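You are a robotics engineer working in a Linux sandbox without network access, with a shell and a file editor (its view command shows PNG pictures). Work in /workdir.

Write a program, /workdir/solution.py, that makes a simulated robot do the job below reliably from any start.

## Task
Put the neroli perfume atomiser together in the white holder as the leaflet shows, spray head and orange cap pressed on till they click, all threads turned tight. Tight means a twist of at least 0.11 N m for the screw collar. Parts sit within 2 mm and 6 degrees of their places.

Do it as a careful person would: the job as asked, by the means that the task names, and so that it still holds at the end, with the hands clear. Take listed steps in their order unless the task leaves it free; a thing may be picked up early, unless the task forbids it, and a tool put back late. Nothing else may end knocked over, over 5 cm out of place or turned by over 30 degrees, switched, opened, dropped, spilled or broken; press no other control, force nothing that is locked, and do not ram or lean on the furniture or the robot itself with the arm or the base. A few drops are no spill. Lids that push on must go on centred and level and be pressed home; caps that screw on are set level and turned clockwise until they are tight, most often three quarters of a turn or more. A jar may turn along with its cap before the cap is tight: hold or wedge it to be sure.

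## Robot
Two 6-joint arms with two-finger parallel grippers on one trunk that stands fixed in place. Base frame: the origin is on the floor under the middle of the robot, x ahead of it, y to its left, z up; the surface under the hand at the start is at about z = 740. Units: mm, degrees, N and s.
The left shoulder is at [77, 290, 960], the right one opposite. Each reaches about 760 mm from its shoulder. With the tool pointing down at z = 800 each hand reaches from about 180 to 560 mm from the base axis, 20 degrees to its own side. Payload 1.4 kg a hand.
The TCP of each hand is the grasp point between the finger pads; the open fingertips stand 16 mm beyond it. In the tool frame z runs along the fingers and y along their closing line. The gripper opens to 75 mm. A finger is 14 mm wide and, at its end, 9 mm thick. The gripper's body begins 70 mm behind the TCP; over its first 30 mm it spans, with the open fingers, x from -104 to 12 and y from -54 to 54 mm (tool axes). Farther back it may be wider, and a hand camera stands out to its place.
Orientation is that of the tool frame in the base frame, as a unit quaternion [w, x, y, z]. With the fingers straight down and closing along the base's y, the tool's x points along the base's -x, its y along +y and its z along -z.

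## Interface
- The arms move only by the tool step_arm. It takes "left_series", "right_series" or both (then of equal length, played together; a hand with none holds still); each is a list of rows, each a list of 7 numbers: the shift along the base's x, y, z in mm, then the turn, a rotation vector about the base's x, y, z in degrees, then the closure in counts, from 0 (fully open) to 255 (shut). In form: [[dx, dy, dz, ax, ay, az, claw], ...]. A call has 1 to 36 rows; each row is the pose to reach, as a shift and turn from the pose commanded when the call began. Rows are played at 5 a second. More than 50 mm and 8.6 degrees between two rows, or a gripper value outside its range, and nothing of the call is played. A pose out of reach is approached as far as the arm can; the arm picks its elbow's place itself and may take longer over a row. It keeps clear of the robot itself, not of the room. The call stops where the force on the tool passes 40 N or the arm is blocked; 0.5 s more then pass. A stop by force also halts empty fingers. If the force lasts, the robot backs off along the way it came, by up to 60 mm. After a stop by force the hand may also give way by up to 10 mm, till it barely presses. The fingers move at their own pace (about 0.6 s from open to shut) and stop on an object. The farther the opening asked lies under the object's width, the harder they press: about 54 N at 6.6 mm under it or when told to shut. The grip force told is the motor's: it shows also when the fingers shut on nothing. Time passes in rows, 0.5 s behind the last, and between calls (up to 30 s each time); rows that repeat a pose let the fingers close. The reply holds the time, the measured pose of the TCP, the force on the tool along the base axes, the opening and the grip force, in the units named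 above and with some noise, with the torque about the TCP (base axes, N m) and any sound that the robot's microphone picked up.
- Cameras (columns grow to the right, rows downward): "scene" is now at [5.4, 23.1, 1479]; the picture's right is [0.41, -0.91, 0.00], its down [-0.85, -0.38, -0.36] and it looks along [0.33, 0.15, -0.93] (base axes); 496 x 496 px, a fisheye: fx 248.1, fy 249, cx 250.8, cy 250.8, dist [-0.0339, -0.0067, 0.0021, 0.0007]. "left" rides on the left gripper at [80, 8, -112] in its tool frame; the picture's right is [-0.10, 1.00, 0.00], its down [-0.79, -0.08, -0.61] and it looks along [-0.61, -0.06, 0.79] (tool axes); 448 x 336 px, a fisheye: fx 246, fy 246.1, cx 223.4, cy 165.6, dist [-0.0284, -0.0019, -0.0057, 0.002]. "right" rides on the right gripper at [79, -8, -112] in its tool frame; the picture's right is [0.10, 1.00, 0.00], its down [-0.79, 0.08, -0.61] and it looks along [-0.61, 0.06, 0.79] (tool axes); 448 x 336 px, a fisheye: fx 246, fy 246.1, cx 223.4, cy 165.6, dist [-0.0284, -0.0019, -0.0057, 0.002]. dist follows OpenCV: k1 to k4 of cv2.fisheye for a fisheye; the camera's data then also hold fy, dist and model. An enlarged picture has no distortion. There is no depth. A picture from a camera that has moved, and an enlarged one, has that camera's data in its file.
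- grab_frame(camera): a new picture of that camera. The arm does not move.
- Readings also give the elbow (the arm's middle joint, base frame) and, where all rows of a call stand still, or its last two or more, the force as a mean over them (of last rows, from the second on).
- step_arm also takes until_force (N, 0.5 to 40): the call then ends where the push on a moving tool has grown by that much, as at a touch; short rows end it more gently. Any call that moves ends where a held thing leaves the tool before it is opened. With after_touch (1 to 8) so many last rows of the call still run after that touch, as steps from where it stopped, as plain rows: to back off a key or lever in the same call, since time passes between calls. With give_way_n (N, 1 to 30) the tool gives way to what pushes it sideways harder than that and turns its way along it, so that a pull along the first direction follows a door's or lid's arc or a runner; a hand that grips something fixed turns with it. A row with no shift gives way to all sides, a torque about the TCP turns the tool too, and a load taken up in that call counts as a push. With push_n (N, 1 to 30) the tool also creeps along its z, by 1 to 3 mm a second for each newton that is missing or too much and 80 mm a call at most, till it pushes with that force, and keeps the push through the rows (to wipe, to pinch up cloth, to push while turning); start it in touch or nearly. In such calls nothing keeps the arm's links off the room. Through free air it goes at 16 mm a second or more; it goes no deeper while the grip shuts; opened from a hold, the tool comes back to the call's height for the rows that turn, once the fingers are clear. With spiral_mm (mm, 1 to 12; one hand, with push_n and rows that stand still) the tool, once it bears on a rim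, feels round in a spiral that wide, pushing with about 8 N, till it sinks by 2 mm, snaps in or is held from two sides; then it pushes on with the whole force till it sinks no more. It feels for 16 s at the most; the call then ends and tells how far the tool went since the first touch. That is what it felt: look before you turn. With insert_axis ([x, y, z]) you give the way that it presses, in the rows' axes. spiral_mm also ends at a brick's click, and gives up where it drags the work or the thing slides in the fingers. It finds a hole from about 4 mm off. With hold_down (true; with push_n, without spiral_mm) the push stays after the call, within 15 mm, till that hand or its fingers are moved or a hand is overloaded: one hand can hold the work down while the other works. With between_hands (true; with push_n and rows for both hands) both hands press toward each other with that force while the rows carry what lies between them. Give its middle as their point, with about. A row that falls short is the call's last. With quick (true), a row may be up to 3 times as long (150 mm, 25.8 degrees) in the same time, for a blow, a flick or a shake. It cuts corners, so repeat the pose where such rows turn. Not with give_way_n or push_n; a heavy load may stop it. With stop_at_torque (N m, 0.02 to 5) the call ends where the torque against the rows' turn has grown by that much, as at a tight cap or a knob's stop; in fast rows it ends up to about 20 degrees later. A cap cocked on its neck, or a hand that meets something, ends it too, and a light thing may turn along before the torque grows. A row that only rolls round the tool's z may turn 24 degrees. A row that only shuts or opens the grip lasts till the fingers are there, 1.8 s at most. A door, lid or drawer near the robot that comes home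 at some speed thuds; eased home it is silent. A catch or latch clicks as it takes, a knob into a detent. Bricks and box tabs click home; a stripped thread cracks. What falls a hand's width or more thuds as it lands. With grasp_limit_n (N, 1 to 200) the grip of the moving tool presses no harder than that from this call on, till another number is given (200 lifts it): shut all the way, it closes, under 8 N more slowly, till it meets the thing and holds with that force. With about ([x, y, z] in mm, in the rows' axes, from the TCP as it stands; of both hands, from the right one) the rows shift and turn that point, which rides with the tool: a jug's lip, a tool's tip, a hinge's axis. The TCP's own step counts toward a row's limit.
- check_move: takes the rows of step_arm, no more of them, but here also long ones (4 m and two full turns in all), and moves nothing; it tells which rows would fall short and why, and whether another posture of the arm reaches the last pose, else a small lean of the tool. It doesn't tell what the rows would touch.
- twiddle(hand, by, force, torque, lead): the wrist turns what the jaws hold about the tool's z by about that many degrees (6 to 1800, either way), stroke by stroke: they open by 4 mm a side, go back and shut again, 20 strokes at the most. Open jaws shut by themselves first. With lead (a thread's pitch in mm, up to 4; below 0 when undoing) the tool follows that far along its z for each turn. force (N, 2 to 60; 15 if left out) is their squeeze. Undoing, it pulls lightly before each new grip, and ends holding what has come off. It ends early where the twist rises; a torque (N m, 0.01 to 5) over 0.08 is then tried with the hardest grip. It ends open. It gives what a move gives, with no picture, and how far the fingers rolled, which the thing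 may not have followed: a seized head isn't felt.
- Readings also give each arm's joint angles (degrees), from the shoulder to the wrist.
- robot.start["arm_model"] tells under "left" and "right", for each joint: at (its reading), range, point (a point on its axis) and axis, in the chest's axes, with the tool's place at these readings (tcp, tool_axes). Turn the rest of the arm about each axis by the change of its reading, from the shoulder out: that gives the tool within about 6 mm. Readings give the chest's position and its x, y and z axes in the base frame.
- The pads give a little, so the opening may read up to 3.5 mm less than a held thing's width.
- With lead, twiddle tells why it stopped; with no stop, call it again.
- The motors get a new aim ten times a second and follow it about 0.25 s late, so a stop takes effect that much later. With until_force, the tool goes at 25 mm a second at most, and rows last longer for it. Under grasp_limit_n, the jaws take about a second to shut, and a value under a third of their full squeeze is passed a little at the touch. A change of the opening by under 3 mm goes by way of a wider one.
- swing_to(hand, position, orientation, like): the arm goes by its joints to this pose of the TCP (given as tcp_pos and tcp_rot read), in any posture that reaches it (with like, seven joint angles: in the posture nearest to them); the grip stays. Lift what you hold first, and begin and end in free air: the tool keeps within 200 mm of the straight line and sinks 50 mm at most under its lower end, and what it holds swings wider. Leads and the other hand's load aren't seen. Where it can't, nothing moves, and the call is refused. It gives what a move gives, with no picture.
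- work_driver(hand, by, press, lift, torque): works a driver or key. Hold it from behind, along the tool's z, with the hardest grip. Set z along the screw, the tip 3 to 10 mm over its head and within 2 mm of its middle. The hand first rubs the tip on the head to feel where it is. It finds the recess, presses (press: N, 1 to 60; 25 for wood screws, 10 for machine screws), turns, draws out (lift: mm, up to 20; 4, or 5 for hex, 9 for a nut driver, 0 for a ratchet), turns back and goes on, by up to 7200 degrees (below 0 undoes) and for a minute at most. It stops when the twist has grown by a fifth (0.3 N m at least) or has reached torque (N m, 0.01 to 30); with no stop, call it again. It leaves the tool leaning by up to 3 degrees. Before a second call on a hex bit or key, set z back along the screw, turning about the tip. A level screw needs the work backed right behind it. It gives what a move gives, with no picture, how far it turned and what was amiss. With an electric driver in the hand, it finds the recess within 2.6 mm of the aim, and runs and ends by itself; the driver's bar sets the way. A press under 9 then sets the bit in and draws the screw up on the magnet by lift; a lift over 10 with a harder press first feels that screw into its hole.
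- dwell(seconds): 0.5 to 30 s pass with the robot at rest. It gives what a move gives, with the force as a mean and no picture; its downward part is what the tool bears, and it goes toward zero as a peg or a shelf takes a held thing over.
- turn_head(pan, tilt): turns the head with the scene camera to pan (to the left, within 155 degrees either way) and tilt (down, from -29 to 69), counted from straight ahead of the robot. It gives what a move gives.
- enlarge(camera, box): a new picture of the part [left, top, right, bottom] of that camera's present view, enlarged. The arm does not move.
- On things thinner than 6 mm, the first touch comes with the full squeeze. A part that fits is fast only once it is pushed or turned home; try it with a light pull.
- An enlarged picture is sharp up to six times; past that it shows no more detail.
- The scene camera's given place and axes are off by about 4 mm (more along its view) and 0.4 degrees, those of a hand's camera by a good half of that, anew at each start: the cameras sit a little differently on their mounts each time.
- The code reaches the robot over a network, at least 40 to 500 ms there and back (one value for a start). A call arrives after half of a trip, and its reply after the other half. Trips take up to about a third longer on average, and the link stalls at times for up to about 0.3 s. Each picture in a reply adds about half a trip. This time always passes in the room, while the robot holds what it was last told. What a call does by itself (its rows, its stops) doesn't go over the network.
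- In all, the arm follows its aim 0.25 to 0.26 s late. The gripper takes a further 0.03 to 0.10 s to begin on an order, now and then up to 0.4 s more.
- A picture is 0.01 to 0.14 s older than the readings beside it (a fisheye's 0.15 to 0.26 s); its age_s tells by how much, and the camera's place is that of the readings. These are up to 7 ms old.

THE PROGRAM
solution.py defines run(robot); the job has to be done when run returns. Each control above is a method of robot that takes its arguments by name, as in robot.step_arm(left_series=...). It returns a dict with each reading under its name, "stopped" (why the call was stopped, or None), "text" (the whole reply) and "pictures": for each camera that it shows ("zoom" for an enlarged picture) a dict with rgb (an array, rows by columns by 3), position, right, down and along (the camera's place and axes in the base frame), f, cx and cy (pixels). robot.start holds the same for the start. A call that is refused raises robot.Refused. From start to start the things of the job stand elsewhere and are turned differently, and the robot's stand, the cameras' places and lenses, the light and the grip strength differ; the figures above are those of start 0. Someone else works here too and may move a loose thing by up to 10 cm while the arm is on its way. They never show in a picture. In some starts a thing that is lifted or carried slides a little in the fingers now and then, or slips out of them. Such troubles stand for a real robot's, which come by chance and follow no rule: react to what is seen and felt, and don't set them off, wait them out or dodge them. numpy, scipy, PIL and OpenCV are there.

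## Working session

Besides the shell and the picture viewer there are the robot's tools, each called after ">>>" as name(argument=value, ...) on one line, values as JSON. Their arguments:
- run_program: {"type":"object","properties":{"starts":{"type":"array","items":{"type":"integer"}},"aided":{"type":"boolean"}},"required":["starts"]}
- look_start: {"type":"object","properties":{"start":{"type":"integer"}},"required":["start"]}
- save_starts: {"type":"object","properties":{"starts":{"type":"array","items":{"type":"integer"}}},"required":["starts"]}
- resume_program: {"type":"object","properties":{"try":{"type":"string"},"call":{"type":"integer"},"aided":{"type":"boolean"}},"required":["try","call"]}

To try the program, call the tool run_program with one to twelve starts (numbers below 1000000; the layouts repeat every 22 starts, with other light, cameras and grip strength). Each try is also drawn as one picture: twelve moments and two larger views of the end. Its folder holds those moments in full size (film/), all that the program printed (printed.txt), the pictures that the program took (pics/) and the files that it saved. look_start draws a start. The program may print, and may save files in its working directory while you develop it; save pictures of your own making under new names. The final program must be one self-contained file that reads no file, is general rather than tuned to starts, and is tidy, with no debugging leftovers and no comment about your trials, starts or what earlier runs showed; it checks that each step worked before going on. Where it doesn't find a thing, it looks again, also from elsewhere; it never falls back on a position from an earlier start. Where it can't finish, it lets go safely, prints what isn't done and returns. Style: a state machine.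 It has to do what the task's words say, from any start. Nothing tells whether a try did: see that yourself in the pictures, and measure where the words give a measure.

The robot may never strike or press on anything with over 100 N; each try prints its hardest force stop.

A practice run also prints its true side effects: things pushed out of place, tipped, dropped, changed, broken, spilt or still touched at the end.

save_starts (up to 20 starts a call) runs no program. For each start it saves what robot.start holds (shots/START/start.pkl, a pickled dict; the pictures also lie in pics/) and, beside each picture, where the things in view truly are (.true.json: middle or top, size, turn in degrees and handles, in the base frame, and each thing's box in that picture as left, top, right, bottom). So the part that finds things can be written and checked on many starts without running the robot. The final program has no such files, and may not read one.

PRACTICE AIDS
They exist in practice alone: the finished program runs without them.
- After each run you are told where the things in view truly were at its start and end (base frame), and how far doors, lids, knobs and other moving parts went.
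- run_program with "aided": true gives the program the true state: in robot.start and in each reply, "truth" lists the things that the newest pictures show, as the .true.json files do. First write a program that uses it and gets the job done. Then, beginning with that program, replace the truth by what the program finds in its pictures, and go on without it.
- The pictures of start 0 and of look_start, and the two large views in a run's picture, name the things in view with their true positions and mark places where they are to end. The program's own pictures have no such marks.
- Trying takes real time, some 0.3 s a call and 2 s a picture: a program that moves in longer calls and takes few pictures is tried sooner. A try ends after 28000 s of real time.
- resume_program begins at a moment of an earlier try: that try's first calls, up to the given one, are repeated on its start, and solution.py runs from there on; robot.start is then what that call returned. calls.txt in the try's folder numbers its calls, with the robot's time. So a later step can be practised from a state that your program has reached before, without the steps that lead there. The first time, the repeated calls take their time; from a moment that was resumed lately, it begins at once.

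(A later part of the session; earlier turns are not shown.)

```bash
cd /workdir && cat src/d_parts.py src/e_survey.py
```

```text
# ---------------------------------------------------------------- the things, measured in mm

def hull_planes(points):
    return np.unique(ConvexHull(points).equations.round(6), axis=0)


def label_lines(half_width, y, low, high):
    x = np.copysign(half_width, y)
    corners = [(x, y, low), (-x, y, low), (-x, y, high), (x, y, high)]
    return [(corners[k], corners[(k + 1) % 4]) for k in range(4)]


class Thing:
    """A thing's shape, its origin's height over the table, and its half size and span of heights from there."""

    def __init__(self, name, shape, foot, half_size, span, period=None):
        self.name, self.shape, self.foot = name, shape, foot
        self.half_size, self.span, self.period = half_size, span, period
        self.middle = Z * np.mean(span)

    def corners(self):
        x, y = self.half_size
        if self.period:
            outline = [(x, y), (-x, y), (-x, -y), (x, -y)]
        else:
            outline = [(x * np.cos(a), x * np.sin(a)) for a in np.radians(np.arange(0, 360, 30))]
        return np.array([(u, v, z) for z in self.span for u, v in outline])

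    def levels(self, place):
        """The heights of its lowest and its highest point."""
        heights = carry(place, self.corners())[:, 2]
        return heights.min(), heights.max()

    def resting(self, rotation, spot, level=TABLE_Z):
        """Its pose, turned like this, with its middle over the spot and its lowest point on that level."""
        place = pose(np.r_[spot[:2], 0] - rotation @ self.middle, rotation)
        return raised(place, level - self.levels(place)[0])


class Part(Thing):
    """A thing that the hands take.

    The fingertips grip it tip_height over its origin, with its axis pad_depth behind them; when it has fallen over,
    they grip it at hold along its axis. The other heights are those of its origin over the holder: where it clears
    the work, where it enters a close fit, under which it has entered that, and where it sits.
    """

    def __init__(self, *thing, grip_width, tip_height, pad_depth, hold, squeeze, clear=0, entry=0, caught=0, seat=0):
        super().__init__(*thing)
        self.grip_width, self.tip_height, self.pad_depth = grip_width, tip_height, pad_depth
        self.hold, self.squeeze = hold, squeeze
        self.clear, self.entry, self.caught, self.seat = clear, entry, caught, seat


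HOLDER = Thing("white holder", Shape(
    lines=rectangle(42, 34.1, 0) + rectangle(24.5, 17.4, 0) + posts(42, 34.1, -27.4, 0) + rectangle(42, 34.1, -27.4),
    boxes=[((-42, -34.1, -27.4), (42, 34.1, 0)), ((-64, -11, -27.4), (64, 11, -23.4))]), 27.4, (42, 34), (-27.4, 0), 180)
STAND = Part("pump stand", Shape(
    lines=rectangle(32, 16, 82) + rectangle(32, 16, 74) + rectangle(32, 32, 4) + rectangle(32, 32, 0)
    + posts(31, 16, 4, 74) + posts(26, 16, 4, 74),
    boxes=[((-32, -16, 74), (32, 16, 82)), ((-31, -16, 0), (-26, 16, 82)), ((26, -16, 0), (31, 16, 82)), ((-32, -32, 0), (32, 32, 4))]),
    0, (32, 16), (0, 82), 180, grip_width=32, tip_height=70, pad_depth=7, hold=70, squeeze=25)
FLASK = Part("flask", Shape(
    borders=label_lines(15.3, -15.1, 29.6, 52.5) + label_lines(15.3, 15.1, 29.6, 52.5),
    rounded=[((-22.1, -15, -1.1), (22.1, 15, 66), 3.7)], rings=[(80.9, 8.5), (80.9, 6.7)], walls=[(67, 80, 8.65)],
    boxes=[((-20.8, -13.7, 0.3), (20.8, 13.7, 64.7)), ((-18, -15, 4), (18, 15, 61))], drums=[(64, 80.9, 8.45)]),
    0, (22, 15), (0, 81), 180,
    grip_width=44, tip_height=33, pad_depth=14, hold=42, squeeze=35, clear=0, entry=0, caught=-15, seat=-20)
PUMP = Part("pump", Shape(
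    rings=[(0.6, 8), (12.4, 5.85), (18.5, 1.75), (-69, 1.2)],
    walls=[(1.5, 12, 6.05), (13, 18.3, 1.95), (-14, -1, 4.7), (-68, -23, 1.2)],
    drums=[(0.5, 0.6, 8), (0, 12.4, 5.85), (0, 18.5, 1.75), (-15, 0, 4.7), (-69, 0, 1.2)]), 82, (8, 8), (-69, 19),
    grip_width=12, tip_height=4.5, pad_depth=4.5, hold=9, squeeze=30, clear=130, entry=78, caught=65, seat=61)
COLLAR = Part("collar", Shape(
    rings=[(0, 14.2), (1.5, 14.2), (15.4, 11.6), (15.4, 6.6)], walls=[(2, 15.4, 11.6)],
    drums=[(0, 1.5, 14.2), (0, 15.4, 11.6)]), 0, (14, 14), (0, 15.4),
    grip_width=23, tip_height=6.5, pad_depth=4.5, hold=10, squeeze=28, clear=80, entry=66, caught=61, seat=51)
HEAD = Part("spray head", Shape(
    rings=[(0, 7.1), (13.6, 6.85)], walls=[(0, 13, 7.1)], drums=[(0, 13.6, 6.85), (0, 13, 7.1)]), 0, (7, 7), (0, 14),
    grip_width=14, tip_height=4, pad_depth=5, hold=10, squeeze=40, clear=80, entry=80, caught=81, seat=75)
CAP = Part("orange cap", Shape(
    rings=[(0, 15.05), (0, 12.3), (42.9, 14.7)], walls=[(0, 42, 15.05)], drums=[(0, 42.9, 14.7), (0, 42, 15.05)]),
    0, (15, 15), (0, 43.2),
    grip_width=30, tip_height=18, pad_depth=12, hold=25, squeeze=40, clear=89, entry=66.5, caught=60, seat=52.5)
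PARTS = [FLASK, PUMP, COLLAR, HEAD, CAP]
# For the parts whose ends look alike but for a hole: a radius within the hole, and one on the rim round it.
BORES = {HEAD: (2.0, 5.4), CAP: (8.0, 13.6)}

# A finger in the tool frame, by levels: z, its far edge's x, its thickness. Its near edge runs straight.
FINGER_LEVELS = [(16.0, -7.7, 3.2), (-11.4, -32.4, 8.0), (-33.1, -52.0, 17.1), (-62.0, -100.0, 28.0)]
FINGER_NEAR_X, FINGER_TIP_Z = 5.7, 16.0


def finger_solid(sign):
    corners = [[(x, sign * y, z) for x in (far, FINGER_NEAR_X) for y in (0.4, thick)] for z, far, thick in FINGER_LEVELS]
    return Shape(hulls=[hull_planes(a + b) for a, b in zip(corners, corners[1:])])


FINGER_SOLIDS = {sign: finger_solid(sign) for sign in (-1, 1)}


def finger_outline(width):
    """The outline of the open fingers as the hand's camera sees it."""
    lines = []
    for sign in (-1, 1):
        def at(x, out, z):
            return x, sign * (width / 2 + out), z
        lines += [(at(5.67, 3.46, 14.48), at(5.67, 8.05, -11.43)), (at(5.67, 8.05, -11.43), at(5.67, 17.12, -33.14)),
                  (at(5.67, 1.00, 15.98), at(5.67, 2.85, 15.98)), (at(4.65, 0.48, 15.98), at(-7.74, 0.48, 15.98)),
                  (at(-9.59, 0.48, 13.93), at(-44.61, 2.51, -24.98))]
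    return Shape(lines=lines)


@functools.lru_cache(maxsize=None)
def hand_points(width):
    """Points on the outside of the fingers, the palm and the camera, in the tool frame."""
    points = []
    heights, far_edges, thicknesses = np.array(FINGER_LEVELS[::-1]).T
    for z in np.r_[np.arange(16, -33, -4), np.arange(-35, -63, -3), -72]:
        far, thick = np.interp(z, heights, far_edges), max(np.interp(z, heights, thicknesses), 8)
        for x in np.linspace(far, FINGER_NEAR_X, int((FINGER_NEAR_X - far) / 14) + 2):
            points += [(x, sign * (width / 2 + out), z) for sign in (-1, 1) for out in (0, thick)]
    points += [(x, y, z) for x in np.linspace(-104, 12, 8) for y in np.linspace(-43, 43, 7) for z in (-70, -85, -100)]
    points += [(x, 0, -118) for x in (20, 35, 50, 65)]
    points += [(x, y, z) for x, z in ((70, -120), (88, -106), (102, -124)) for y in (-20, -7, 7, 20)]
    return np.array(points, float)


# ---------------------------------------------------------------- finding things on the table

CELL = 2.0
GRID = np.dstack(np.meshgrid(np.arange(140, 900, CELL), np.arange(-820, 820, CELL), indexing="ij"))
UNDER_PLATE = (GRID[..., 0] < PLATE_FRONT) & (np.abs(GRID[..., 1]) < PLATE_HALF_WIDTH)


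def cell_of(points):
    cells = np.round((np.asarray(points)[..., :2] - GRID[0, 0]) / CELL).astype(int)
    return np.clip(cells, 0, np.array(GRID.shape[:2]) - 1)


def disc(radius):
    size = 2 * int(round(radius)) + 1
    return cv2.getStructuringElement(cv2.MORPH_ELLIPSE, (size, size))


def wood_pixels(red, yellow):
    """The pixels of the commonest tint; warm tints count more than those of grey and white things."""
    weights = np.exp(5 * np.minimum(red + yellow, 0.8))
    counts, steps, _ = np.histogram2d(red.ravel(), yellow.ravel(), 60, [(-0.3, 0.9)] * 2, weights=weights.ravel())
    row, column = np.unravel_index(cv2.GaussianBlur(counts, (0, 0), 3).argmax(), counts.shape)
    distance = np.hypot(red - steps[row], yellow - steps[column])
    return distance < distance.min() + 0.15


def colour_classes(picture):
    """Masks of the colours that matter, judged against the wood of the table in the same picture."""
    logs = np.log(picture.smooth + 4)
    red, yellow, light = logs[..., 0] - logs[..., 1], logs[..., 1] - logs[..., 2], logs.mean(axis=2)
    woody = wood_pixels(red, yellow)
    red, yellow = red - np.median(red[woody]), yellow - np.median(yellow[woody])
    wood = (red + yellow > -0.28) & (red < 0.1) & (yellow < 0.2) & (light > np.median(light[woody]) - 0.9)
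    weight = (wood & (red < 0.07) & (light > np.median(light[woody]) - 0.45)).astype(np.float32) + 0.02 * woody + 1e-5
    light = light - cv2.blur(light * weight, (151, 151)) / cv2.blur(weight, (151, 151))
    neutral = (red + yellow < -0.3) & (red > -0.3)
    return {"wood": wood & (light > -0.75),
            HOLDER: neutral & (light > -0.1),
            PUMP: neutral & (light > 0),
            STAND: neutral & (light < 0),
            FLASK: (red > 0.08) & (red < 0.42) & (yellow > -0.25) & (yellow < 0.15) & (light > -1.0),
            COLLAR: (yellow > 0.2) & (yellow > 1.6 * red),
            HEAD: (light < -0.8) & (red < 0.15),
            CAP: (red > 0.27) & (yellow > 0.08) & (yellow < 0.6)}


def silhouette(picture, points):
    """The mask that these base-frame points enclose in the picture."""
    mask = np.zeros((picture.height, picture.width), np.uint8)
    pixels = np.clip(picture.pixels_of(points), -4000, 4000)
    return cv2.fillConvexPoly(mask, cv2.convexHull(pixels.round().astype(np.int32)), 1)


def nearness(spots, around):
    """How likely a part is to lie there, when it is expected somewhere round a point."""
    return np.clip((620 - np.linalg.norm(spots - around[:2], axis=-1)) / 320, 0, 1)


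class Survey:
    """Wide pictures of the table, laid onto a grid of it."""

    # For each thing: the height of its colour's middle, the radius it fills, and the ring around that is free of it.
    BLOBS = {HOLDER: (27, 34, 60, 76), STAND: (42, 30, 66, 80), FLASK: (42, 18, 42, 56), PUMP: (7, 6, 20, 28),
             COLLAR: (9, 12, 22, 30), HEAD: (7, 6, 13, 19), CAP: (22, 14, 32, 42)}

    def __init__(self, pictures, classes=None):
        self.pictures, self.laid = pictures, {}
        self.classes = classes or [colour_classes(picture) for picture in pictures]

    def without(self, known, hands):
        """The survey with the known things and the arms taken for bare wood; what has a colour of its own stays on the holder."""
        blocks = [(thing, carry(place, block)) for thing, place in known.items() for block in blocks_of(thing)]
        blocks += [(hand, block) for hand in hands for block in arm_blocks(hand.side, hand.reading)]
        classes = [{colour: mask.copy() for colour, mask in masks.items()} for masks in self.classes]
        for (picture, masks), (owner, points) in itertools.product(zip(self.pictures, classes), blocks):
            covered = cv2.dilate(silhouette(picture, points), disc(4)) > 0
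            for colour in ("wood", PUMP, STAND) if owner is HOLDER else masks:
                masks[colour][covered] = colour == "wood"
        return Survey(self.pictures, classes)

    def lay(self, masks, z):
        """Mean of the pictures' masks on the level z, and where any picture shows that level."""
        total, seen = np.zeros((2, *GRID.shape[:2]), np.float32)
        for picture, mask in zip(self.pictures, masks):
            corners = GRID[[0, -1, -1, 0], [0, 0, -1, -1]].mean(axis=0) + 100 * np.array([(0, 0), (1, 0), (1, 1), (0, 1)])
            rays = carry(inverse(picture.pose), np.c_[corners, np.full(4, z)])
            lens = np.array([[picture.focal[0], 0, picture.centre[0]], [0, picture.focal[1], picture.centre[1]], Z])
            warp = lens @ np.linalg.lstsq(np.c_[((corners - GRID[0, 0]) / CELL)[:, ::-1], np.ones(4)], rays, rcond=None)[0].T
            both = cv2.warpPerspective(np.dstack([mask, np.ones_like(mask)]).astype(np.float32), warp, GRID.shape[1::-1],
                                       flags=cv2.INTER_LINEAR | cv2.WARP_INVERSE_MAP)
            total, seen = total + both[..., 0], seen + both[..., 1]
        return total / np.maximum(seen, 1e-3), seen > 0.5

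    def share(self, colour, z, inner, outer):
        """How much of the ring between two radii around each cell has this colour."""
        ring = disc(outer / CELL).astype(np.float32)
        if inner:
            hole = disc(inner / CELL)
            ring -= np.pad(hole, (len(ring) - len(hole)) // 2)
        if (colour, z) not in self.laid:
            self.laid[colour, z] = self.lay([masks[colour] for masks in self.classes], z)[0]
        return cv2.filter2D(self.laid[colour, z], -1, ring / ring.sum())

    def candidates(self, thing, around=None, fallen=False, before=None, count=5):
        """Places where the colours suit the thing, the likeliest first, each with a weight.

        The weight is low far from the point that the thing is expected round, and where an earlier survey had that colour.
        """
        height, radius, inner, outer = self.BLOBS[thing]
        z = TABLE_Z + (min(height, thing.half_size[1] + 5) if fallen else height)
        weight = np.min([np.linalg.norm(GRID - arm_base(side)[:2], axis=2) for side in SIDES], axis=0) < 790
        weight = weight * (1.0 if around is None else nearness(GRID, around))
        weight[UNDER_PLATE] = 0
        if before is not None:
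            weight *= 1 - 0.6 * np.clip(4 * before.share(thing, z, 0, radius + 6), 0, 1)
        score = self.share(thing, z, 0, radius) * np.clip(1 - 1.7 * self.share(thing, z, inner, outer), 0, 1)
        score *= np.clip(5 * self.share("wood", z, inner, outer + 15), 0, 1) * weight
        score = cv2.GaussianBlur(score, (0, 0), max(radius / 4 / CELL, 0.7))
        peaks = np.argwhere((score == maximum_filter(score, int(2 * inner / CELL))) & (score > 0.05))
        peaks = peaks[np.argsort(-score[peaks[:, 0], peaks[:, 1]])[:count]]
        return [(np.r_[GRID[row, column], z], weight[row, column]) for row, column in peaks]

    def heights(self):
        """A map of how high things may stand, by how much of the wood they hide."""
        masks = [cv2.morphologyEx((~classes["wood"]).astype(np.uint8), cv2.MORPH_CLOSE, disc(2)) for classes in self.classes]
        masks = [cv2.morphologyEx(mask, cv2.MORPH_OPEN, disc(3)) for mask in masks]
        heights = np.full(GRID.shape[:2], TABLE_Z, np.float32)
        standing = np.ones(GRID.shape[:2], bool)
        for z in TABLE_Z + np.arange(0, 170, 6):
            standing &= self.lay(masks, z)[0] > 0.5
            heights[standing] = z + 6
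        heights[standing] = TABLE_Z + 300
        wood = cv2.morphologyEx((self.share("wood", TABLE_Z, 0, 20) > 0.9).astype(np.uint8), cv2.MORPH_OPEN, disc(8))
        table = cv2.fillConvexPoly(np.zeros_like(wood), cv2.convexHull(cv2.findNonZero(wood)), 1)
        heights[(table == 0) & (np.linalg.norm(GRID, axis=2) < 550)] = TABLE_Z
        heights[UNDER_PLATE] = PLATE_TOP
        return heights

    def bare_spots(self):
        """Spots of the table with nothing but wood round them."""
        return GRID[::20, ::20][self.share("wood", TABLE_Z, 0, 45)[::20, ::20] > 0.97]


def blocks_of(thing):
    """Convex blocks that hold the thing, as their corners."""
    def block(x, y, low, high):
        return np.array([(u, v, z) for u in (-x, x) for v in (-y, y) for z in (low, high)])
    extra = {HOLDER: [block(64, 11, -27.4, -21)], STAND: [block(32, 32, 0, 5), block(32, 16, 0, 82)]}
    return extra.get(thing, []) + ([] if thing is STAND else [thing.corners()])


def doubt_of(place, *sigmas):
    """The covariance, in a thing's own axes, of shifts along and turns about the base's axes."""
    back = np.kron(np.eye(2), place[:3, :3].T)
    return back @ variances(*sigmas) @ back.T


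def upright_turns(thing):
    return [turn(Z * yaw) for yaw in (np.arange(0, thing.period, 5) if thing.period else [0])]


def fallen_turns(part):
    """The ways in which a part can lie on its side or stand on its head."""
    sides = [turn(Z * yaw) @ turn(Y * 90) @ turn(Z * roll)
             for yaw in range(0, 180 if part in (HEAD, CAP) else 360, 10) for roll in ((0, 90) if part.period else (0,))]
    return sides + ([turn(Y * 180)] if part is COLLAR else [])


def on_ray(picture, thing, rotation, point, known):
    """The thing at rest on the table or the holder, turned like this, with its middle seen at this point."""
    eye, height = picture.pose[:3, 3], carry(thing.resting(rotation, point, 0), thing.middle)[2]
    for level in ([known[HOLDER][2, 3]] if HOLDER in known and lies(pose(0 * Z, rotation)) else []) + [TABLE_Z]:
        spot = eye + (point - eye) * (level + height - eye[2]) / (point[2] - eye[2])
        if level == TABLE_Z or (np.abs(carry(inverse(known[HOLDER]), spot)[:2]) < HOLDER.half_size).all():
            return thing.resting(rotation, spot, level)


def colour_share(picture, colours, thing, place):
    """How well the thing's colour fills its outline and, unless that colour is common, keeps within it."""
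    corners = thing.corners()
    if thing is PUMP:
        corners[:, 2] = np.maximum(corners[:, 2], 0)
    outline = silhouette(picture, carry(place, corners)) > 0
    if thing in (PUMP, STAND):
        return min(1.0, (colours & outline).sum() / max((0.25 if thing is PUMP else 0.65) * outline.sum(), 1))
    nearby = silhouette(picture, carry(place, corners + 8 * np.sign(corners - thing.middle))) > 0
    return (colours & outline).sum() / max((colours & nearby).sum(), 0.15 * outline.sum(), 1)


def overlaps(thing, place, known):
    """Whether the thing, at this place, would stand within one of the known things."""
    foot = np.r_[carry(place, thing.middle)[:2], thing.levels(place)[0] + 5]
    return any((np.abs(carry(inverse(at), foot) - other.middle) < (*other.half_size, np.ptp(other.span) / 2)).all()
               for other, at in known.items() if other is not thing and {thing, other} != {PUMP, STAND})


def right_way_round(picture, part, place):
    """The pose of the cap or the head, turned end for end if the end in view says so: its open end shows a dark hole."""
    eye = carry(inverse(place), picture.pose[:3, 3]) - part.middle
    if part not in BORES or abs(eye[2]) - part.middle[2] < 0.1 * np.linalg.norm(eye):
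        return place
    end, across = part.middle * (1 + np.sign(eye[2])), unit(np.cross(eye, Z))
    inside, around = BORES[part]
    hole, rim = (np.median(picture.sample(picture.smooth[..., 0], picture.pixels_of(carry(place, end + np.outer(steps, across)))[None]))
                 for steps in (np.linspace(-inside, inside, 9), np.add.outer((-around, around), (-0.4, 0, 0.4)).ravel()))
    return place if (hole < 0.75 * rim) == (eye[2] < 0) else place @ about(part.middle, turn(Y * 180))


def locate(picture, thing, middle, known, window=12.0, fallen=False):
    """Fit the thing, at rest near the blob's middle; its base-frame pose and how sure that is."""
    to_camera, eye = inverse(picture.pose), picture.pose[:3, 3]
    blockers = [(other.shape, to_camera @ place, 1.0) for other, place in known.items() if other is not thing]
    if fallen:
        guesses = [on_ray(picture, thing, rotation, middle, known) for rotation in fallen_turns(thing)]
    else:
        guesses = [pose((*middle[:2], TABLE_Z + thing.foot), rotation) for rotation in upright_turns(thing)]
    colours = colour_classes(picture)[thing]
    best = (None, 0.0)
    for frame in search_shape(picture, thing.shape, [to_camera @ guess for guess in guesses], window, blockers, count=8):
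        guess = min(guesses, key=lambda other: np.abs((to_camera @ other - frame)[:3, :3]).sum())
        lean = 6 if lies(guess) else 0.4
        prior = near(to_camera @ guess, doubt_of(guess, 30, 30, 8, lean, lean, 15))
        fit = fit_shape([picture], thing.shape, frame, prior, blockers, (4, 3, 2, 2))
        place = picture.pose @ fit.frame
        worth = fit.support * colour_share(picture, colours, thing, place)
        if not fallen:
            place = upright(place[:3, 3], heading(place[:3, 0]))
        ray = unit(place[:3, 3] - eye)
        place = pose(ray * (thing.levels(guess)[0] - thing.levels(place)[0]) / ray[2]) @ place
        if worth > best[1] and not overlaps(thing, place, known):
            best = (place, worth)
    return best


def locate_part(picture, part, middle, known, fallen):
    """The pose of the part whose middle is seen near this point, and how sure that is. The pump can stand only in its stand."""
    if part is PUMP and STAND in known and np.linalg.norm(middle[:2] - known[STAND][:2, 3]) < 6:
        return locate(picture, PUMP, known[STAND][:3, 3], known, 2)
    window = {PUMP: 44, STAND: 25, FLASK: 22}.get(part, 12)
    options = [(None, 0.0)]
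    if part is not PUMP:
        middle = carry(on_ray(picture, part, np.eye(3), middle, known), part.middle)
        options.append(locate(picture, part, middle, known, window))
    if fallen:
        options.append(locate(picture, part, middle, known, window, fallen=True))
    place, worth = max(options, key=lambda option: option[1])
    return right_way_round(picture, part, place) if fallen and worth else place, worth


class Lookout:
    """The camera in the robot's head."""

    def __init__(self, robot):
        self.robot, self.lens = robot, Picture(robot.start["pictures"]["scene"])

    def face(self, point):
        tilt = np.degrees(np.arctan2(1485 - point[2], np.hypot(*point[:2]) - 25))
        self.robot.turn_head(pan=float(heading(point)), tilt=float(min(tilt, 68)))

    def picture(self, offset, half):
        middle = np.clip(self.lens.centre + offset, half, self.lens.width - half)
        box = [int(value) for value in (*(middle - half), *(middle + half))]
        picture = Picture(self.robot.enlarge(camera="scene", box=box)["pictures"]["zoom"])
        self.lens.pose = picture.pose
        return picture

    def close_up(self, point):
        return self.picture(self.lens.pixels_of(point) - self.lens.centre, 42)

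    def find_holder(self):
        pictures = []
        for pan in (-40, 40, 0):
            self.robot.turn_head(pan=pan, tilt=56)
            pictures.append(self.picture(0, 85))
        best = (None, 0.55)
        for middle, _ in Survey(pictures).candidates(HOLDER, count=6):
            self.face(middle)
            best = max(best, locate(self.picture(0, 42), HOLDER, middle, {}, 16), key=lambda found: found[1])
            if best[1] > 0.7:
                break
        return best[0]

    def overview(self):
        return Survey([self.picture(np.array([right, down]), 62) for right in (-58, 58) for down in (-58, 58)])
```

```bash
cd /workdir && cat src/h_job.py src/i_run.py
```

```text
# ---------------------------------------------------------------- the job

FIXED = variances(0.01, 0.01, 0.01, 0.01, 0.01, 0.01)
TIGHT, PITCH = 0.2, 3.0


def parked(side, work_bearing=0.0):
    """A pose out of the head's view of the work; within the robot's own width, unless the work lies on this side."""
    yaw = SIDES[side] * (34 + np.clip(SIDES[side] * work_bearing, 0, 40))
    return pose(arm_base(side) + turn(Z * yaw) @ (195, 0, 60), hand_axes(yaw))


class Job:
    """The state machine. Each state is a method that returns the name of the next."""

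    def __init__(self, robot):
        self.robot = robot
        self.hands = [Hand(robot, side) for side in SIDES]
        self.lookout = Lookout(robot)
        self.todo = list(PARTS)
        self.places, self.others, self.spots = {}, None, None
        self.hand = self.choice = self.in_the_way = self.stand_home = None
        # The parts that have been let go, with where that was, and the spots where a part was wrongly seen.
        self.fallen, self.misses = {}, []
        self.fastened = False
        self.attempts = collections.Counter()
        self.retreats = 0

    @property
    def part(self):
        return self.in_the_way or self.todo[0]

    @property
    def fitted(self):
        return [part for part in PARTS if part not in self.todo]

    @property
    def axis(self):
        """Where the present part is to go on."""
        return self.places[PUMP if self.part in (COLLAR, HEAD) else HOLDER][:2, 3]

    def on_work(self, place):
        return stands(place) and np.linalg.norm(place[:2, 3] - self.axis) < 8

    def attempt(self, what, limit):
        """Count a try at something for the present part; how many there were before."""
        self.attempts[self.part, what] += 1
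        if self.attempts[self.part, what] > limit:
            raise Hopeless(f"{limit} tries to {what} the {self.part.name} failed")
        return self.attempts[self.part, what] - 1

    def clearance(self, *without):
        return Clearance(self.others, {thing: place for thing, place in self.places.items() if thing not in without})

    def planner(self, part=None, places=None):
        return Planner(self.hands, part or self.part, places or self.places, self.fitted, self.others, self.spots)

    def clearing_plan(self):
        """A plan that shifts the empty stand a little, if that makes the present part much easier to take."""
        stand, place, mover = self.places[STAND], self.places[self.part], self.planner(STAND)
        limit = self.planner().easiest(place)[0] - 10
        cost, hand, grip, tool, width = mover.easiest(stand)
        foot = np.array(list(itertools.product(range(-32, 33, 8), range(-32, 33, 8), [3])))
        plans = []
        for angle in range(0, 360, 30) if cost < limit else ():
            spot = self.stand_home + turn(Z * angle) @ (32, 0, 0)
            shift = pose(spot - stand[:3, 3])
            if mover.on_table.gaps(carry(shift @ stand, foot))[2] > 0:
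                after = self.planner(places={**self.places, STAND: shift @ stand}).easiest(place)[0]
                plans.append(Plan(after + max(cost, mover.cost(hand, shift @ tool, width, mover.on_table, 70)) / 2,
                                  hand, grip, facing(stand) + grip.yaw, grip.lean, spot))
        return min((plan for plan in plans if plan.cost < limit), key=lambda plan: plan.cost, default=None)

    # ---- moves

    def travel(self, goal, within=3.0):
        """Go to the goal, over all that stands in the way."""
        hand = self.hand
        points = hand_points(round(hand.width))
        if hand.held:
            points = np.r_[points, carry(hand.grip, np.concatenate(blocks_of(hand.held)))]
        clearance, start = self.clearance(hand.held), hand.tool
        distance, angle = gap_between(start, goal)
        far = distance > 200 and not hand.held
        level, pace, margin = 0.0, 20.0 if hand.held else 40.0, min(8 + distance / 10 + angle / 5, 27)
        for tool in way_between(hand.side, start, goal, np.linspace(0, 1, 25)):
            placed = carry(tool, points)
            lowest = placed[:, 2].min()
            lack = max(min(margin - clearance.gaps(placed)[3 + (margin > 20)], CARRY_Z + 25 - lowest), far * (CARRY_Z - lowest))
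            if lack > 0:
                level = max(level, tool[2, 3] + lack)
        if level > min(start[2, 3], goal[2, 3]):
            up, down = (way_up(hand.side, tool, max(0, level - tool[2, 3])) for tool in (start, goal))
            for tool in up + down[::-1]:
                if max(gap_between(tool, hand.tool)) > 6:
                    hand.reach(tool, within=3.5, pace=pace, tries=2)
        hand.reach(goal, within, pace)

    def park(self):
        if self.hand is not None:
            self.travel(parked(self.hand.side, heading(self.places[HOLDER][:3, 3])), within=25)
        self.hand = None

    def take_up(self, hand):
        """Work with this hand. Its first look is at its own fingers and the holder, which ties its readings to the table."""
        if hand is not self.hand:
            self.park()
        self.hand = hand
        if hand.width < 70:
            hand.open(75)
        if not hand.anchored:
            self.travel(self.planner().view_of_work(hand), within=10)
            hand.calibrate()
            self.see_holder()
            hand.anchored = True

    def let_go(self):
        """Open the fingers and lift them clear of the part between them."""
        hand = self.hand
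        top = hand.held.levels(hand.tool @ hand.grip)[1] if hand.held else self.part.levels(self.places[self.part])[1]
        hand.open(hand.width + 2 * SPARE)
        hand.lift(top + 12 - hand.tool[2, 3] - tips_level(hand.tool[:3, :3]))

    def withdraw(self):
        """Loosen the fingers and rise to carrying height."""
        hand = self.hand
        hand.open(hand.width + 2 * SPARE if hand.held or hand.grip_force > 2 else hand.width)
        hand.lift(max(CARRY_Z + 20 - hand.tool[2, 3], 20))

    def aligned(self, height, shift=(0, 0)):
        """The tool's pose that holds the part upright on the axis of the work, this high over the holder."""
        hand, holder = self.hand, self.places[HOLDER]
        axes = hand_axes(self.choice.yaw, self.choice.lean)
        axes = turn_between(axes @ hand.grip[:3, 2], Z) @ axes
        if self.part.period:
            axes = turn(Z * wrap(heading(holder[:3, 0]) - heading(axes @ hand.grip[:3, 0]), 180)) @ axes
        return pose(np.r_[self.axis + shift, holder[2, 3] + height] - axes @ hand.grip[:3, 3], axes)

    def stroke(self, yaws):
        """Turn the gripped collar clockwise through these yaws, the last way to its seat in steps; whether it is tight."""
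        hand, place = self.hand, self.places[COLLAR]
        tools = [about(place[:3, 3], turn(Z * (yaw - yaws[0]))) @ hand.tool for yaw in yaws]
        loose = (place[2, 3] - self.places[HOLDER][2, 3] - COLLAR.seat - 0.7) / PITCH * 360
        swift = max(1, sum(yaws[0] - yaw < loose for yaw in yaws))
        hand.follow(tools[:swift], push=3)
        for tool in tools[swift:]:
            before = hand.torque[2]
            hand.follow([tool] * 3, push=2)
            if hand.torque[2] > TIGHT and before > 0.75 * TIGHT:
                return True
        return False

    # ---- looks

    def see_holder(self):
        if self.hand.look_at(HOLDER, self.places, FIXED) is None:
            raise Trouble("the holder isn't seen")

    def see_held(self, picture=None):
        if not self.hand.look_at_held(self.places, picture):
            raise Trouble(f"the {self.part.name} isn't seen in the fingers")

    def see_work(self):
        """Measure the held part and the work below it; how far the part is off the work's axis, and how high."""
        hand, part = self.hand, self.part
        self.see_holder()
        points = carry(hand.grip, part.corners())
        if part in (COLLAR, HEAD):
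            points = np.r_[points, carry(inverse(hand.tool) @ self.places[PUMP], PUMP.corners() * (1, 1, 0) + 5 * Z)]
        picture = hand.picture(carry(inverse(hand.mount), points), 6)
        self.see_held(picture)
        if part in (COLLAR, HEAD):
            pump = hand.look_at(PUMP, self.places, variances(0.6, 0.6, 0.2, 0.2, 0.2, 0.1), picture, enough=80)
            if pump is not None:
                self.places[PUMP] = upright((*pump[:2, 3], self.places[PUMP][2, 3]))
        place = (hand.tool @ hand.grip)[:3, 3]
        return np.linalg.norm(place[:2] - self.axis), place[2] - self.places[HOLDER][2, 3]

    def see_fitted(self):
        """How high over the holder the part sits on the work, or None if it isn't seen there."""
        part = self.part
        self.see_holder()
        for doubt in (variances(0.5, 0.5, 3, 0.7, 0.7, 0.7), variances(1.5, 1.5, 6, 4, 4, 3)):
            place = self.hand.look_at(part, self.places, doubt, least=0.4)
            if place is not None and part.seat - 4 < place[2, 3] - self.places[HOLDER][2, 3] < part.caught + 7:
                self.places[part][2, 3] = place[2, 3]
                return place[2, 3] - self.places[HOLDER][2, 3]
        return None

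    def find(self, part, camera, middles):
        """Look closely at these spots for the part; whether it was found."""
        known = {thing: place for thing, place in self.places.items() if thing is not part}
        best = ({}, 0.33)
        for middle in middles:
            picture = camera.close_up(middle)
            if picture is not None:
                found, worth = locate_part(picture, part, middle, known, part in self.fallen)
                worth *= nearness(middle[:2], self.fallen.get(part, self.places[HOLDER][:3, 3]))
                worth *= 0.7 ** sum(thing is part and np.linalg.norm(spot - middle[:2]) < 30 for thing, spot in self.misses)
                best = max(best, (found, worth), key=lambda option: option[1])
                if worth > 0.6:
                    break
        self.places.update(best[0])
        return part in best[0]

    def find_among(self, part, camera, overview):
        around = self.fallen.get(part, self.places[HOLDER][:3, 3])
        return self.find(part, camera, overview.candidates(part, around, part in self.fallen))

    def find_again(self, part):
        """Whether the part is still at its place, as far as the head can see that place."""
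        if part not in self.places:
            return False
        place = self.places[part]
        outline = carry(place, part.corners() * (1, 1, 0) + Z * part.span[1] / 2)
        if self.clearance(part, STAND).hidden_share(self.lookout.lens.pose[:3, 3], outline) > 0.25:
            return True
        if not self.find(part, self.lookout, [outline.mean(axis=0)]):
            del self.places[part]
        return part in self.places

    # ---- states

    def start(self):
        for hand in self.hands:
            hand.reach(parked(hand.side), within=25)
        holder = self.lookout.find_holder()
        if holder is None:
            self.attempt("find the holder for", 2)
            return "start"
        self.places[HOLDER] = holder
        for hand in self.hands:
            hand.reach(parked(hand.side, heading(holder[:3, 3])), within=25)
        return "survey"

    def survey(self):
        """With the arms out of the way, find all parts that are still to be fitted."""
        self.in_the_way = None
        self.attempt("find", 16)
        self.park()
        self.lookout.face(self.places[HOLDER][:3, 3])
        missing = [part for part in self.todo if not self.find_again(part)]
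        if PUMP in self.fitted and self.find_again(STAND) and self.stand_home is None:
            self.stand_home = self.places[STAND][:3, 3].copy()
        overview = self.lookout.overview()
        for part in missing:
            self.find_among(part, self.lookout, overview)
        self.others, self.spots = overview.heights(self.places, self.hands), overview.bare_spots()
        return "plan" if self.part in self.places else "search"

    def search(self):
        """Look for the part from other places with a hand's camera, and where the parked arm hid the table."""
        part, holder = self.part, self.places[HOLDER][:3, 3]
        count = self.attempt("search for", 9)
        self.fallen.setdefault(part, holder)
        target = (holder, self.fallen[part], holder + turn(Z * 120 * (count // 3)) @ (130, 0, 0))[count % 3]
        self.take_up(min(self.hands, key=lambda hand: np.linalg.norm(target - arm_base(hand.side))))
        self.travel(self.planner().search_pose(self.hand, target, (50, -50)[count % 2]), within=15)
        for camera in (self.hand, self.lookout):
            if self.find_among(part, camera, camera.overview()):
                self.others = self.others_without(part)
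                return "plan"
        return "search"

    def others_without(self, part):
        """The map of heights, less what this part was taken for while it was unknown."""
        near_part = np.linalg.norm(GRID - carry(self.places[part], part.middle)[:2], axis=2) < np.ptp(part.span) / 2 + 25
        return np.where(near_part & (self.others < TABLE_Z + 100), np.float32(TABLE_Z), self.others)

    def plan(self):
        before = self.attempt("reach", 16)
        self.choice = self.planner().best(self.places[self.part])
        log('plan', self.choice and (self.choice.cost, self.choice.hand.side, *self.choice[2:]), 'tilt', tilt_of(self.places[self.part]))
        if self.choice and self.choice.cost > 20 and before < 4 and STAND in self.places and self.stand_home is not None:
            clearing = self.clearing_plan()
            log('clearing', clearing and (clearing.cost, clearing.hand.side, *clearing[2:]))
            if clearing:
                self.choice, self.in_the_way = clearing, STAND
        if self.choice is None or self.choice.cost > 260:
            raise Hopeless(f"no hand can take the {self.part.name} where it is")
        self.take_up(self.choice.hand)
        return "approach"

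    def approach(self):
        """Come over the part, and measure it from high up and from close by."""
        hand, part, grip = self.hand, self.part, self.choice.grip
        self.travel(view_pose(hand.side, tool_for(part, self.places[part], grip)), within=10)
        for unsure in (8, 2):
            expected = self.places[part]
            rise, lean = (0.3, 0.1) if not lies(expected) and not self.on_work(expected) else (unsure / 3, unsure / 2)
            place = hand.look_at(part, self.places, doubt_of(expected, unsure, unsure, rise, lean, lean, unsure),
                                 enough=40 * (unsure < 8), fallen=part in self.fallen)
            if place is None:
                self.misses.append((part, carry(self.places.pop(part), part.middle)[:2]))
                raise Trouble(f"the {part.name} isn't where it was seen")
            if stands(place) and stands(expected) and not self.on_work(expected):
                place = upright((*place[:2, 3], expected[2, 3]), facing(place))
                if part is PUMP:
                    self.places[STAND][:2, 3] = place[:2, 3]
            self.places[part] = place
            if angle_between(place[:3, 2], expected[:3, 2]) > 45:
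                return "plan"
            tool = tool_for(part, place, grip)
            hover = raised(tool, part.levels(place)[1] + 10 - tool[2, 3] - tips_level(tool[:3, :3]))
            if unsure == 8:
                hand.open(grip_widths(part, place, tool)[1] + 2 * SPARE)
                self.travel(hover, within=2.5)
        hand.reach(hover, within=2.5)
        return "grasp"

    def grasp(self):
        hand, part, place = self.hand, self.part, self.places[self.part]
        goal = tool_for(part, place, self.choice.grip)
        narrowest, widest = grip_widths(part, place, goal)
        hand.lower(goal)
        log('at grasp', twist_of(inverse(goal) @ hand.tool))
        if hand.tool[2, 3] > goal[2, 3] + max(4, 0.5 * part.pad_depth):
            raise Trouble(f"the fingers met something beside the {part.name}")
        hand.shut(part.squeeze)
        if not narrowest - 3.5 < hand.width < widest + 1.6:
            raise Trouble(f"the fingers didn't close on the {part.name}")
        hand.held, hand.grip, hand.held_width, hand.clicked = part, inverse(hand.tool) @ place, hand.width, False
        hand.grip[1, 3] -= carry(hand.grip, part.middle)[1]
        self.see_held()
        if self.on_work(place):
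            return "judge"
        hand.lift(14 - part.span[0] * stands(place))
        return "carry" if self.choice.spot is None else "set_down"

    def set_down(self):
        """Put the part on the chosen spot of the table."""
        hand, part, choice = self.hand, self.part, self.choice
        self.travel(raised(set_down_pose(part, hand.grip, choice.yaw, choice.lean, choice.spot), 25))
        hand.look_at_held(self.places)
        hand.lower(raised(set_down_pose(part, hand.grip, choice.yaw, choice.lean, choice.spot), -6), step=4)
        self.places[part] = hand.tool @ hand.grip
        if part is not STAND:
            self.fallen[part] = carry(self.places[part], part.middle)
        log('set down', part.levels(self.places[part]), tilt_of(self.places[part]))
        self.let_go()
        return "finish" if self.retreats else "survey"

    def carry(self):
        self.travel(self.aligned(self.part.clear + 12))
        self.see_work()
        return "insert"

    def insert(self):
        """Lower the part onto the work; each new try aims a little differently."""
        hand, part = self.hand, self.part
        before = self.attempt("insert", 26)
        if before % 9 == 8 and part is not PUMP:
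            return "put_aside"
        shift = turn(Z * (self.choice.yaw + 144 * before))[:2, 0] * 0.2 * (before % 9)
        above = self.aligned(part.entry + 4, shift)
        if hand.tool[2, 3] > above[2, 3] + 10:
            hand.reach(self.aligned(part.clear + 5), within=2, pace=10, tries=3)
            hand.lower(above)
        hand.reach(above, within=1.2, pace=10, tries=3)
        self.see_work()
        log('hover', twist_of(inverse(self.places[HOLDER]) @ hand.tool @ hand.grip))
        hand.reach(self.aligned(part.entry + 2.5, shift), within=0.9, pace=10)
        hand.lower(self.aligned(part.seat - 0.5, shift), step=3.5, urge=1.5)
        hand.stay(push=1)
        return "judge"

    def judge(self):
        """See whether the held part has entered its fit."""
        part = self.part
        off, height = self.see_work()
        log('inserted', off, twist_of(inverse(self.places[HOLDER]) @ self.hand.tool @ self.hand.grip), 'pump', twist_of(inverse(self.places[HOLDER]) @ self.places.get(PUMP, np.eye(4)))[:2])
        if not self.hand.clicked and (height > part.caught or off > (4 if part is FLASK else 1.8) + 0.2 * self.attempts[part, "insert"]):
            return "back_off"
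        self.places[part], self.fastened = raised(self.places[HOLDER], height), part in (FLASK, PUMP)
        return {COLLAR: "screw", HEAD: "press", CAP: "press"}.get(part, "release")

    def back_off(self):
        """Lift the part straight off the work, for another try."""
        hand, part = self.hand, self.part
        place = (hand.tool @ hand.grip)[:3, 3]
        height = part.clear if np.linalg.norm(place[:2] - self.axis) > 5 else part.entry
        hand.stay(push=0)
        hand.lift(max(self.places[HOLDER][2, 3] + height + 5 - place[2], 4))
        return "insert"

    def screw(self):
        """Turn the collar, stroke by stroke, till it is down on its seat and the twist has risen."""
        hand, place, now_lean = self.hand, self.places[COLLAR], self.choice.lean
        hand.held = None
        clearance = self.clearance(*self.fitted, COLLAR)
        lean, yaws = plan_strokes(hand, place, clearance)
        if len(yaws) < 3:
            raise Hopeless("there is no room to turn the collar")
        log('strokes', lean, yaws[0], yaws[-1])
        now = stroke_yaws(hand, place, now_lean, self.choice.yaw, clearance) or [self.choice.yaw]
        for _ in range(6 + 300 // len(yaws)):
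            tight = self.stroke(now)
            hand.open(40)
            height = self.see_fitted()
            log('stroke', tight, height, self.robot.truth.get('screw collar', {}).get('yaw'), self.robot.truth.get('screw collar', {}).get('centre'))
            if tight and height is not None and height < COLLAR.seat + 1.2:
                self.fastened = True
                return "release"
            yaw = heading(hand.tool[:3, 1]) - 90
            back = wrap(yaws[0] - yaw - 60) + 60
            shares = np.linspace(0, 1, int(np.hypot(back, lean - now_lean) / 7) + 3)[1:]
            hand.follow([tool_on(COLLAR, place, yaw + back * share, now_lean + (lean - now_lean) * share) for share in shares])
            now_lean, now = lean, yaws
            hand.reach(tool_on(COLLAR, place, yaws[0], lean), within=2, tries=2)
            hand.shut(COLLAR.squeeze)
            if abs(hand.width - COLLAR.grip_width) > 4:
                raise Trouble("the fingers didn't close on the collar")
        raise Trouble("the collar doesn't get tight")

    def press(self):
        """Push harder, step by step, till the part clicks."""
        hand, start = self.hand, self.hand.reading
        for push in (7, 11, 15, 19, 23):
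            if hand.clicked or np.linalg.norm((hand.reading - start)[:2, 3]) > 2 + push / 4:
                break
            if hand.play([start] * 5, push=push)["stopped"]:
                break
        hand.stay(push=1)
        log('pressed', push, hand.clicked)
        self.fastened = hand.clicked
        return "release" if self.fastened else "back_off"

    def release(self):
        self.let_go()
        return "verify"

    def verify(self):
        """With the fingers clear, see that the part sits on its seat."""
        part = self.part
        height = self.see_fitted()
        log('placed', part.name, height)
        if height is None:
            self.fallen[part] = self.places.pop(part)[:3, 3]
            return "survey"
        if height > part.seat + 2.6 or not (self.fastened or part in (FLASK, PUMP)):
            return "plan"
        self.todo.pop(0)
        self.fastened = False
        for hand in self.hands:
            hand.shunned.clear()
        return "survey" if self.todo else "finish"

    def regain(self):
        """Get clear after a trouble, and go on from what can be seen and felt."""
        hand, part = self.hand, self.part
        self.attempt("recover", 14)
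        if hand is None:
            return "survey" if HOLDER in self.places else "start"
        hand.shunned.append(hand.tool)
        if hand.holding and not hand.clicked:
            hand.stay(push=0)
            hand.lift(30)
            if self.attempt("carry", 6) == 0 or part in (PUMP, STAND):
                return "carry" if self.choice.spot is None else "set_down"
            return "put_aside"
        self.fastened |= hand.holding
        over_work = np.linalg.norm(hand.tool[:2, 3] - self.axis) < 35 and hand.anchored
        if hand.held or hand.width < 70:
            self.fallen[part] = hand.tool[:3, 3]
        if hand.held:
            self.places.pop(part, None)
        self.withdraw()
        if over_work and part in self.fallen:
            self.places[part] = raised(self.places[HOLDER], part.seat + 2)
            return "verify"
        return "survey"

    def put_aside(self):
        """Choose a bare spot of the table for the held part."""
        hand, planner = self.hand, self.planner()
        lean = self.choice.grip.lean
        options = list(planner.set_downs(hand, hand.grip, hand.width, lean))
        if not options:
            raise Hopeless(f"there is no room to put the {self.part.name} down")
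        _, yaw, spot = min(options, key=lambda option: option[0])
        self.choice = self.choice._replace(yaw=yaw, lean=lean, spot=spot)
        return "set_down"

    def give_up(self):
        """Set down what is held, on a bare spot or else right where it is, and let go."""
        hand = self.hand
        self.retreats += 1
        if hand is None or self.retreats > 3:
            return "report"
        if hand.holding and not hand.clicked:
            if self.retreats == 1 and not self.on_work(hand.tool @ hand.grip):
                return "put_aside"
            hand.lower(raised(hand.tool, TABLE_Z - hand.tool[2, 3]))
        self.withdraw()
        return "finish"

    def finish(self):
        self.park()
        return "report"

    def report(self):
        if self.todo:
            print("Not done: still to be fitted are the " + ", the ".join(part.name for part in self.todo) + ".")
        else:
            print("Done: the atomiser is put together.")


def run(robot):
    job, state = Job(robot), "start"
    while state:
        try:
            state = getattr(job, state)()
        except Exception as trouble:
            print(f"{state}: {trouble}")
            state = "give_up" if job.retreats or isinstance(trouble, Hopeless) or not job.todo else "regain"
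```

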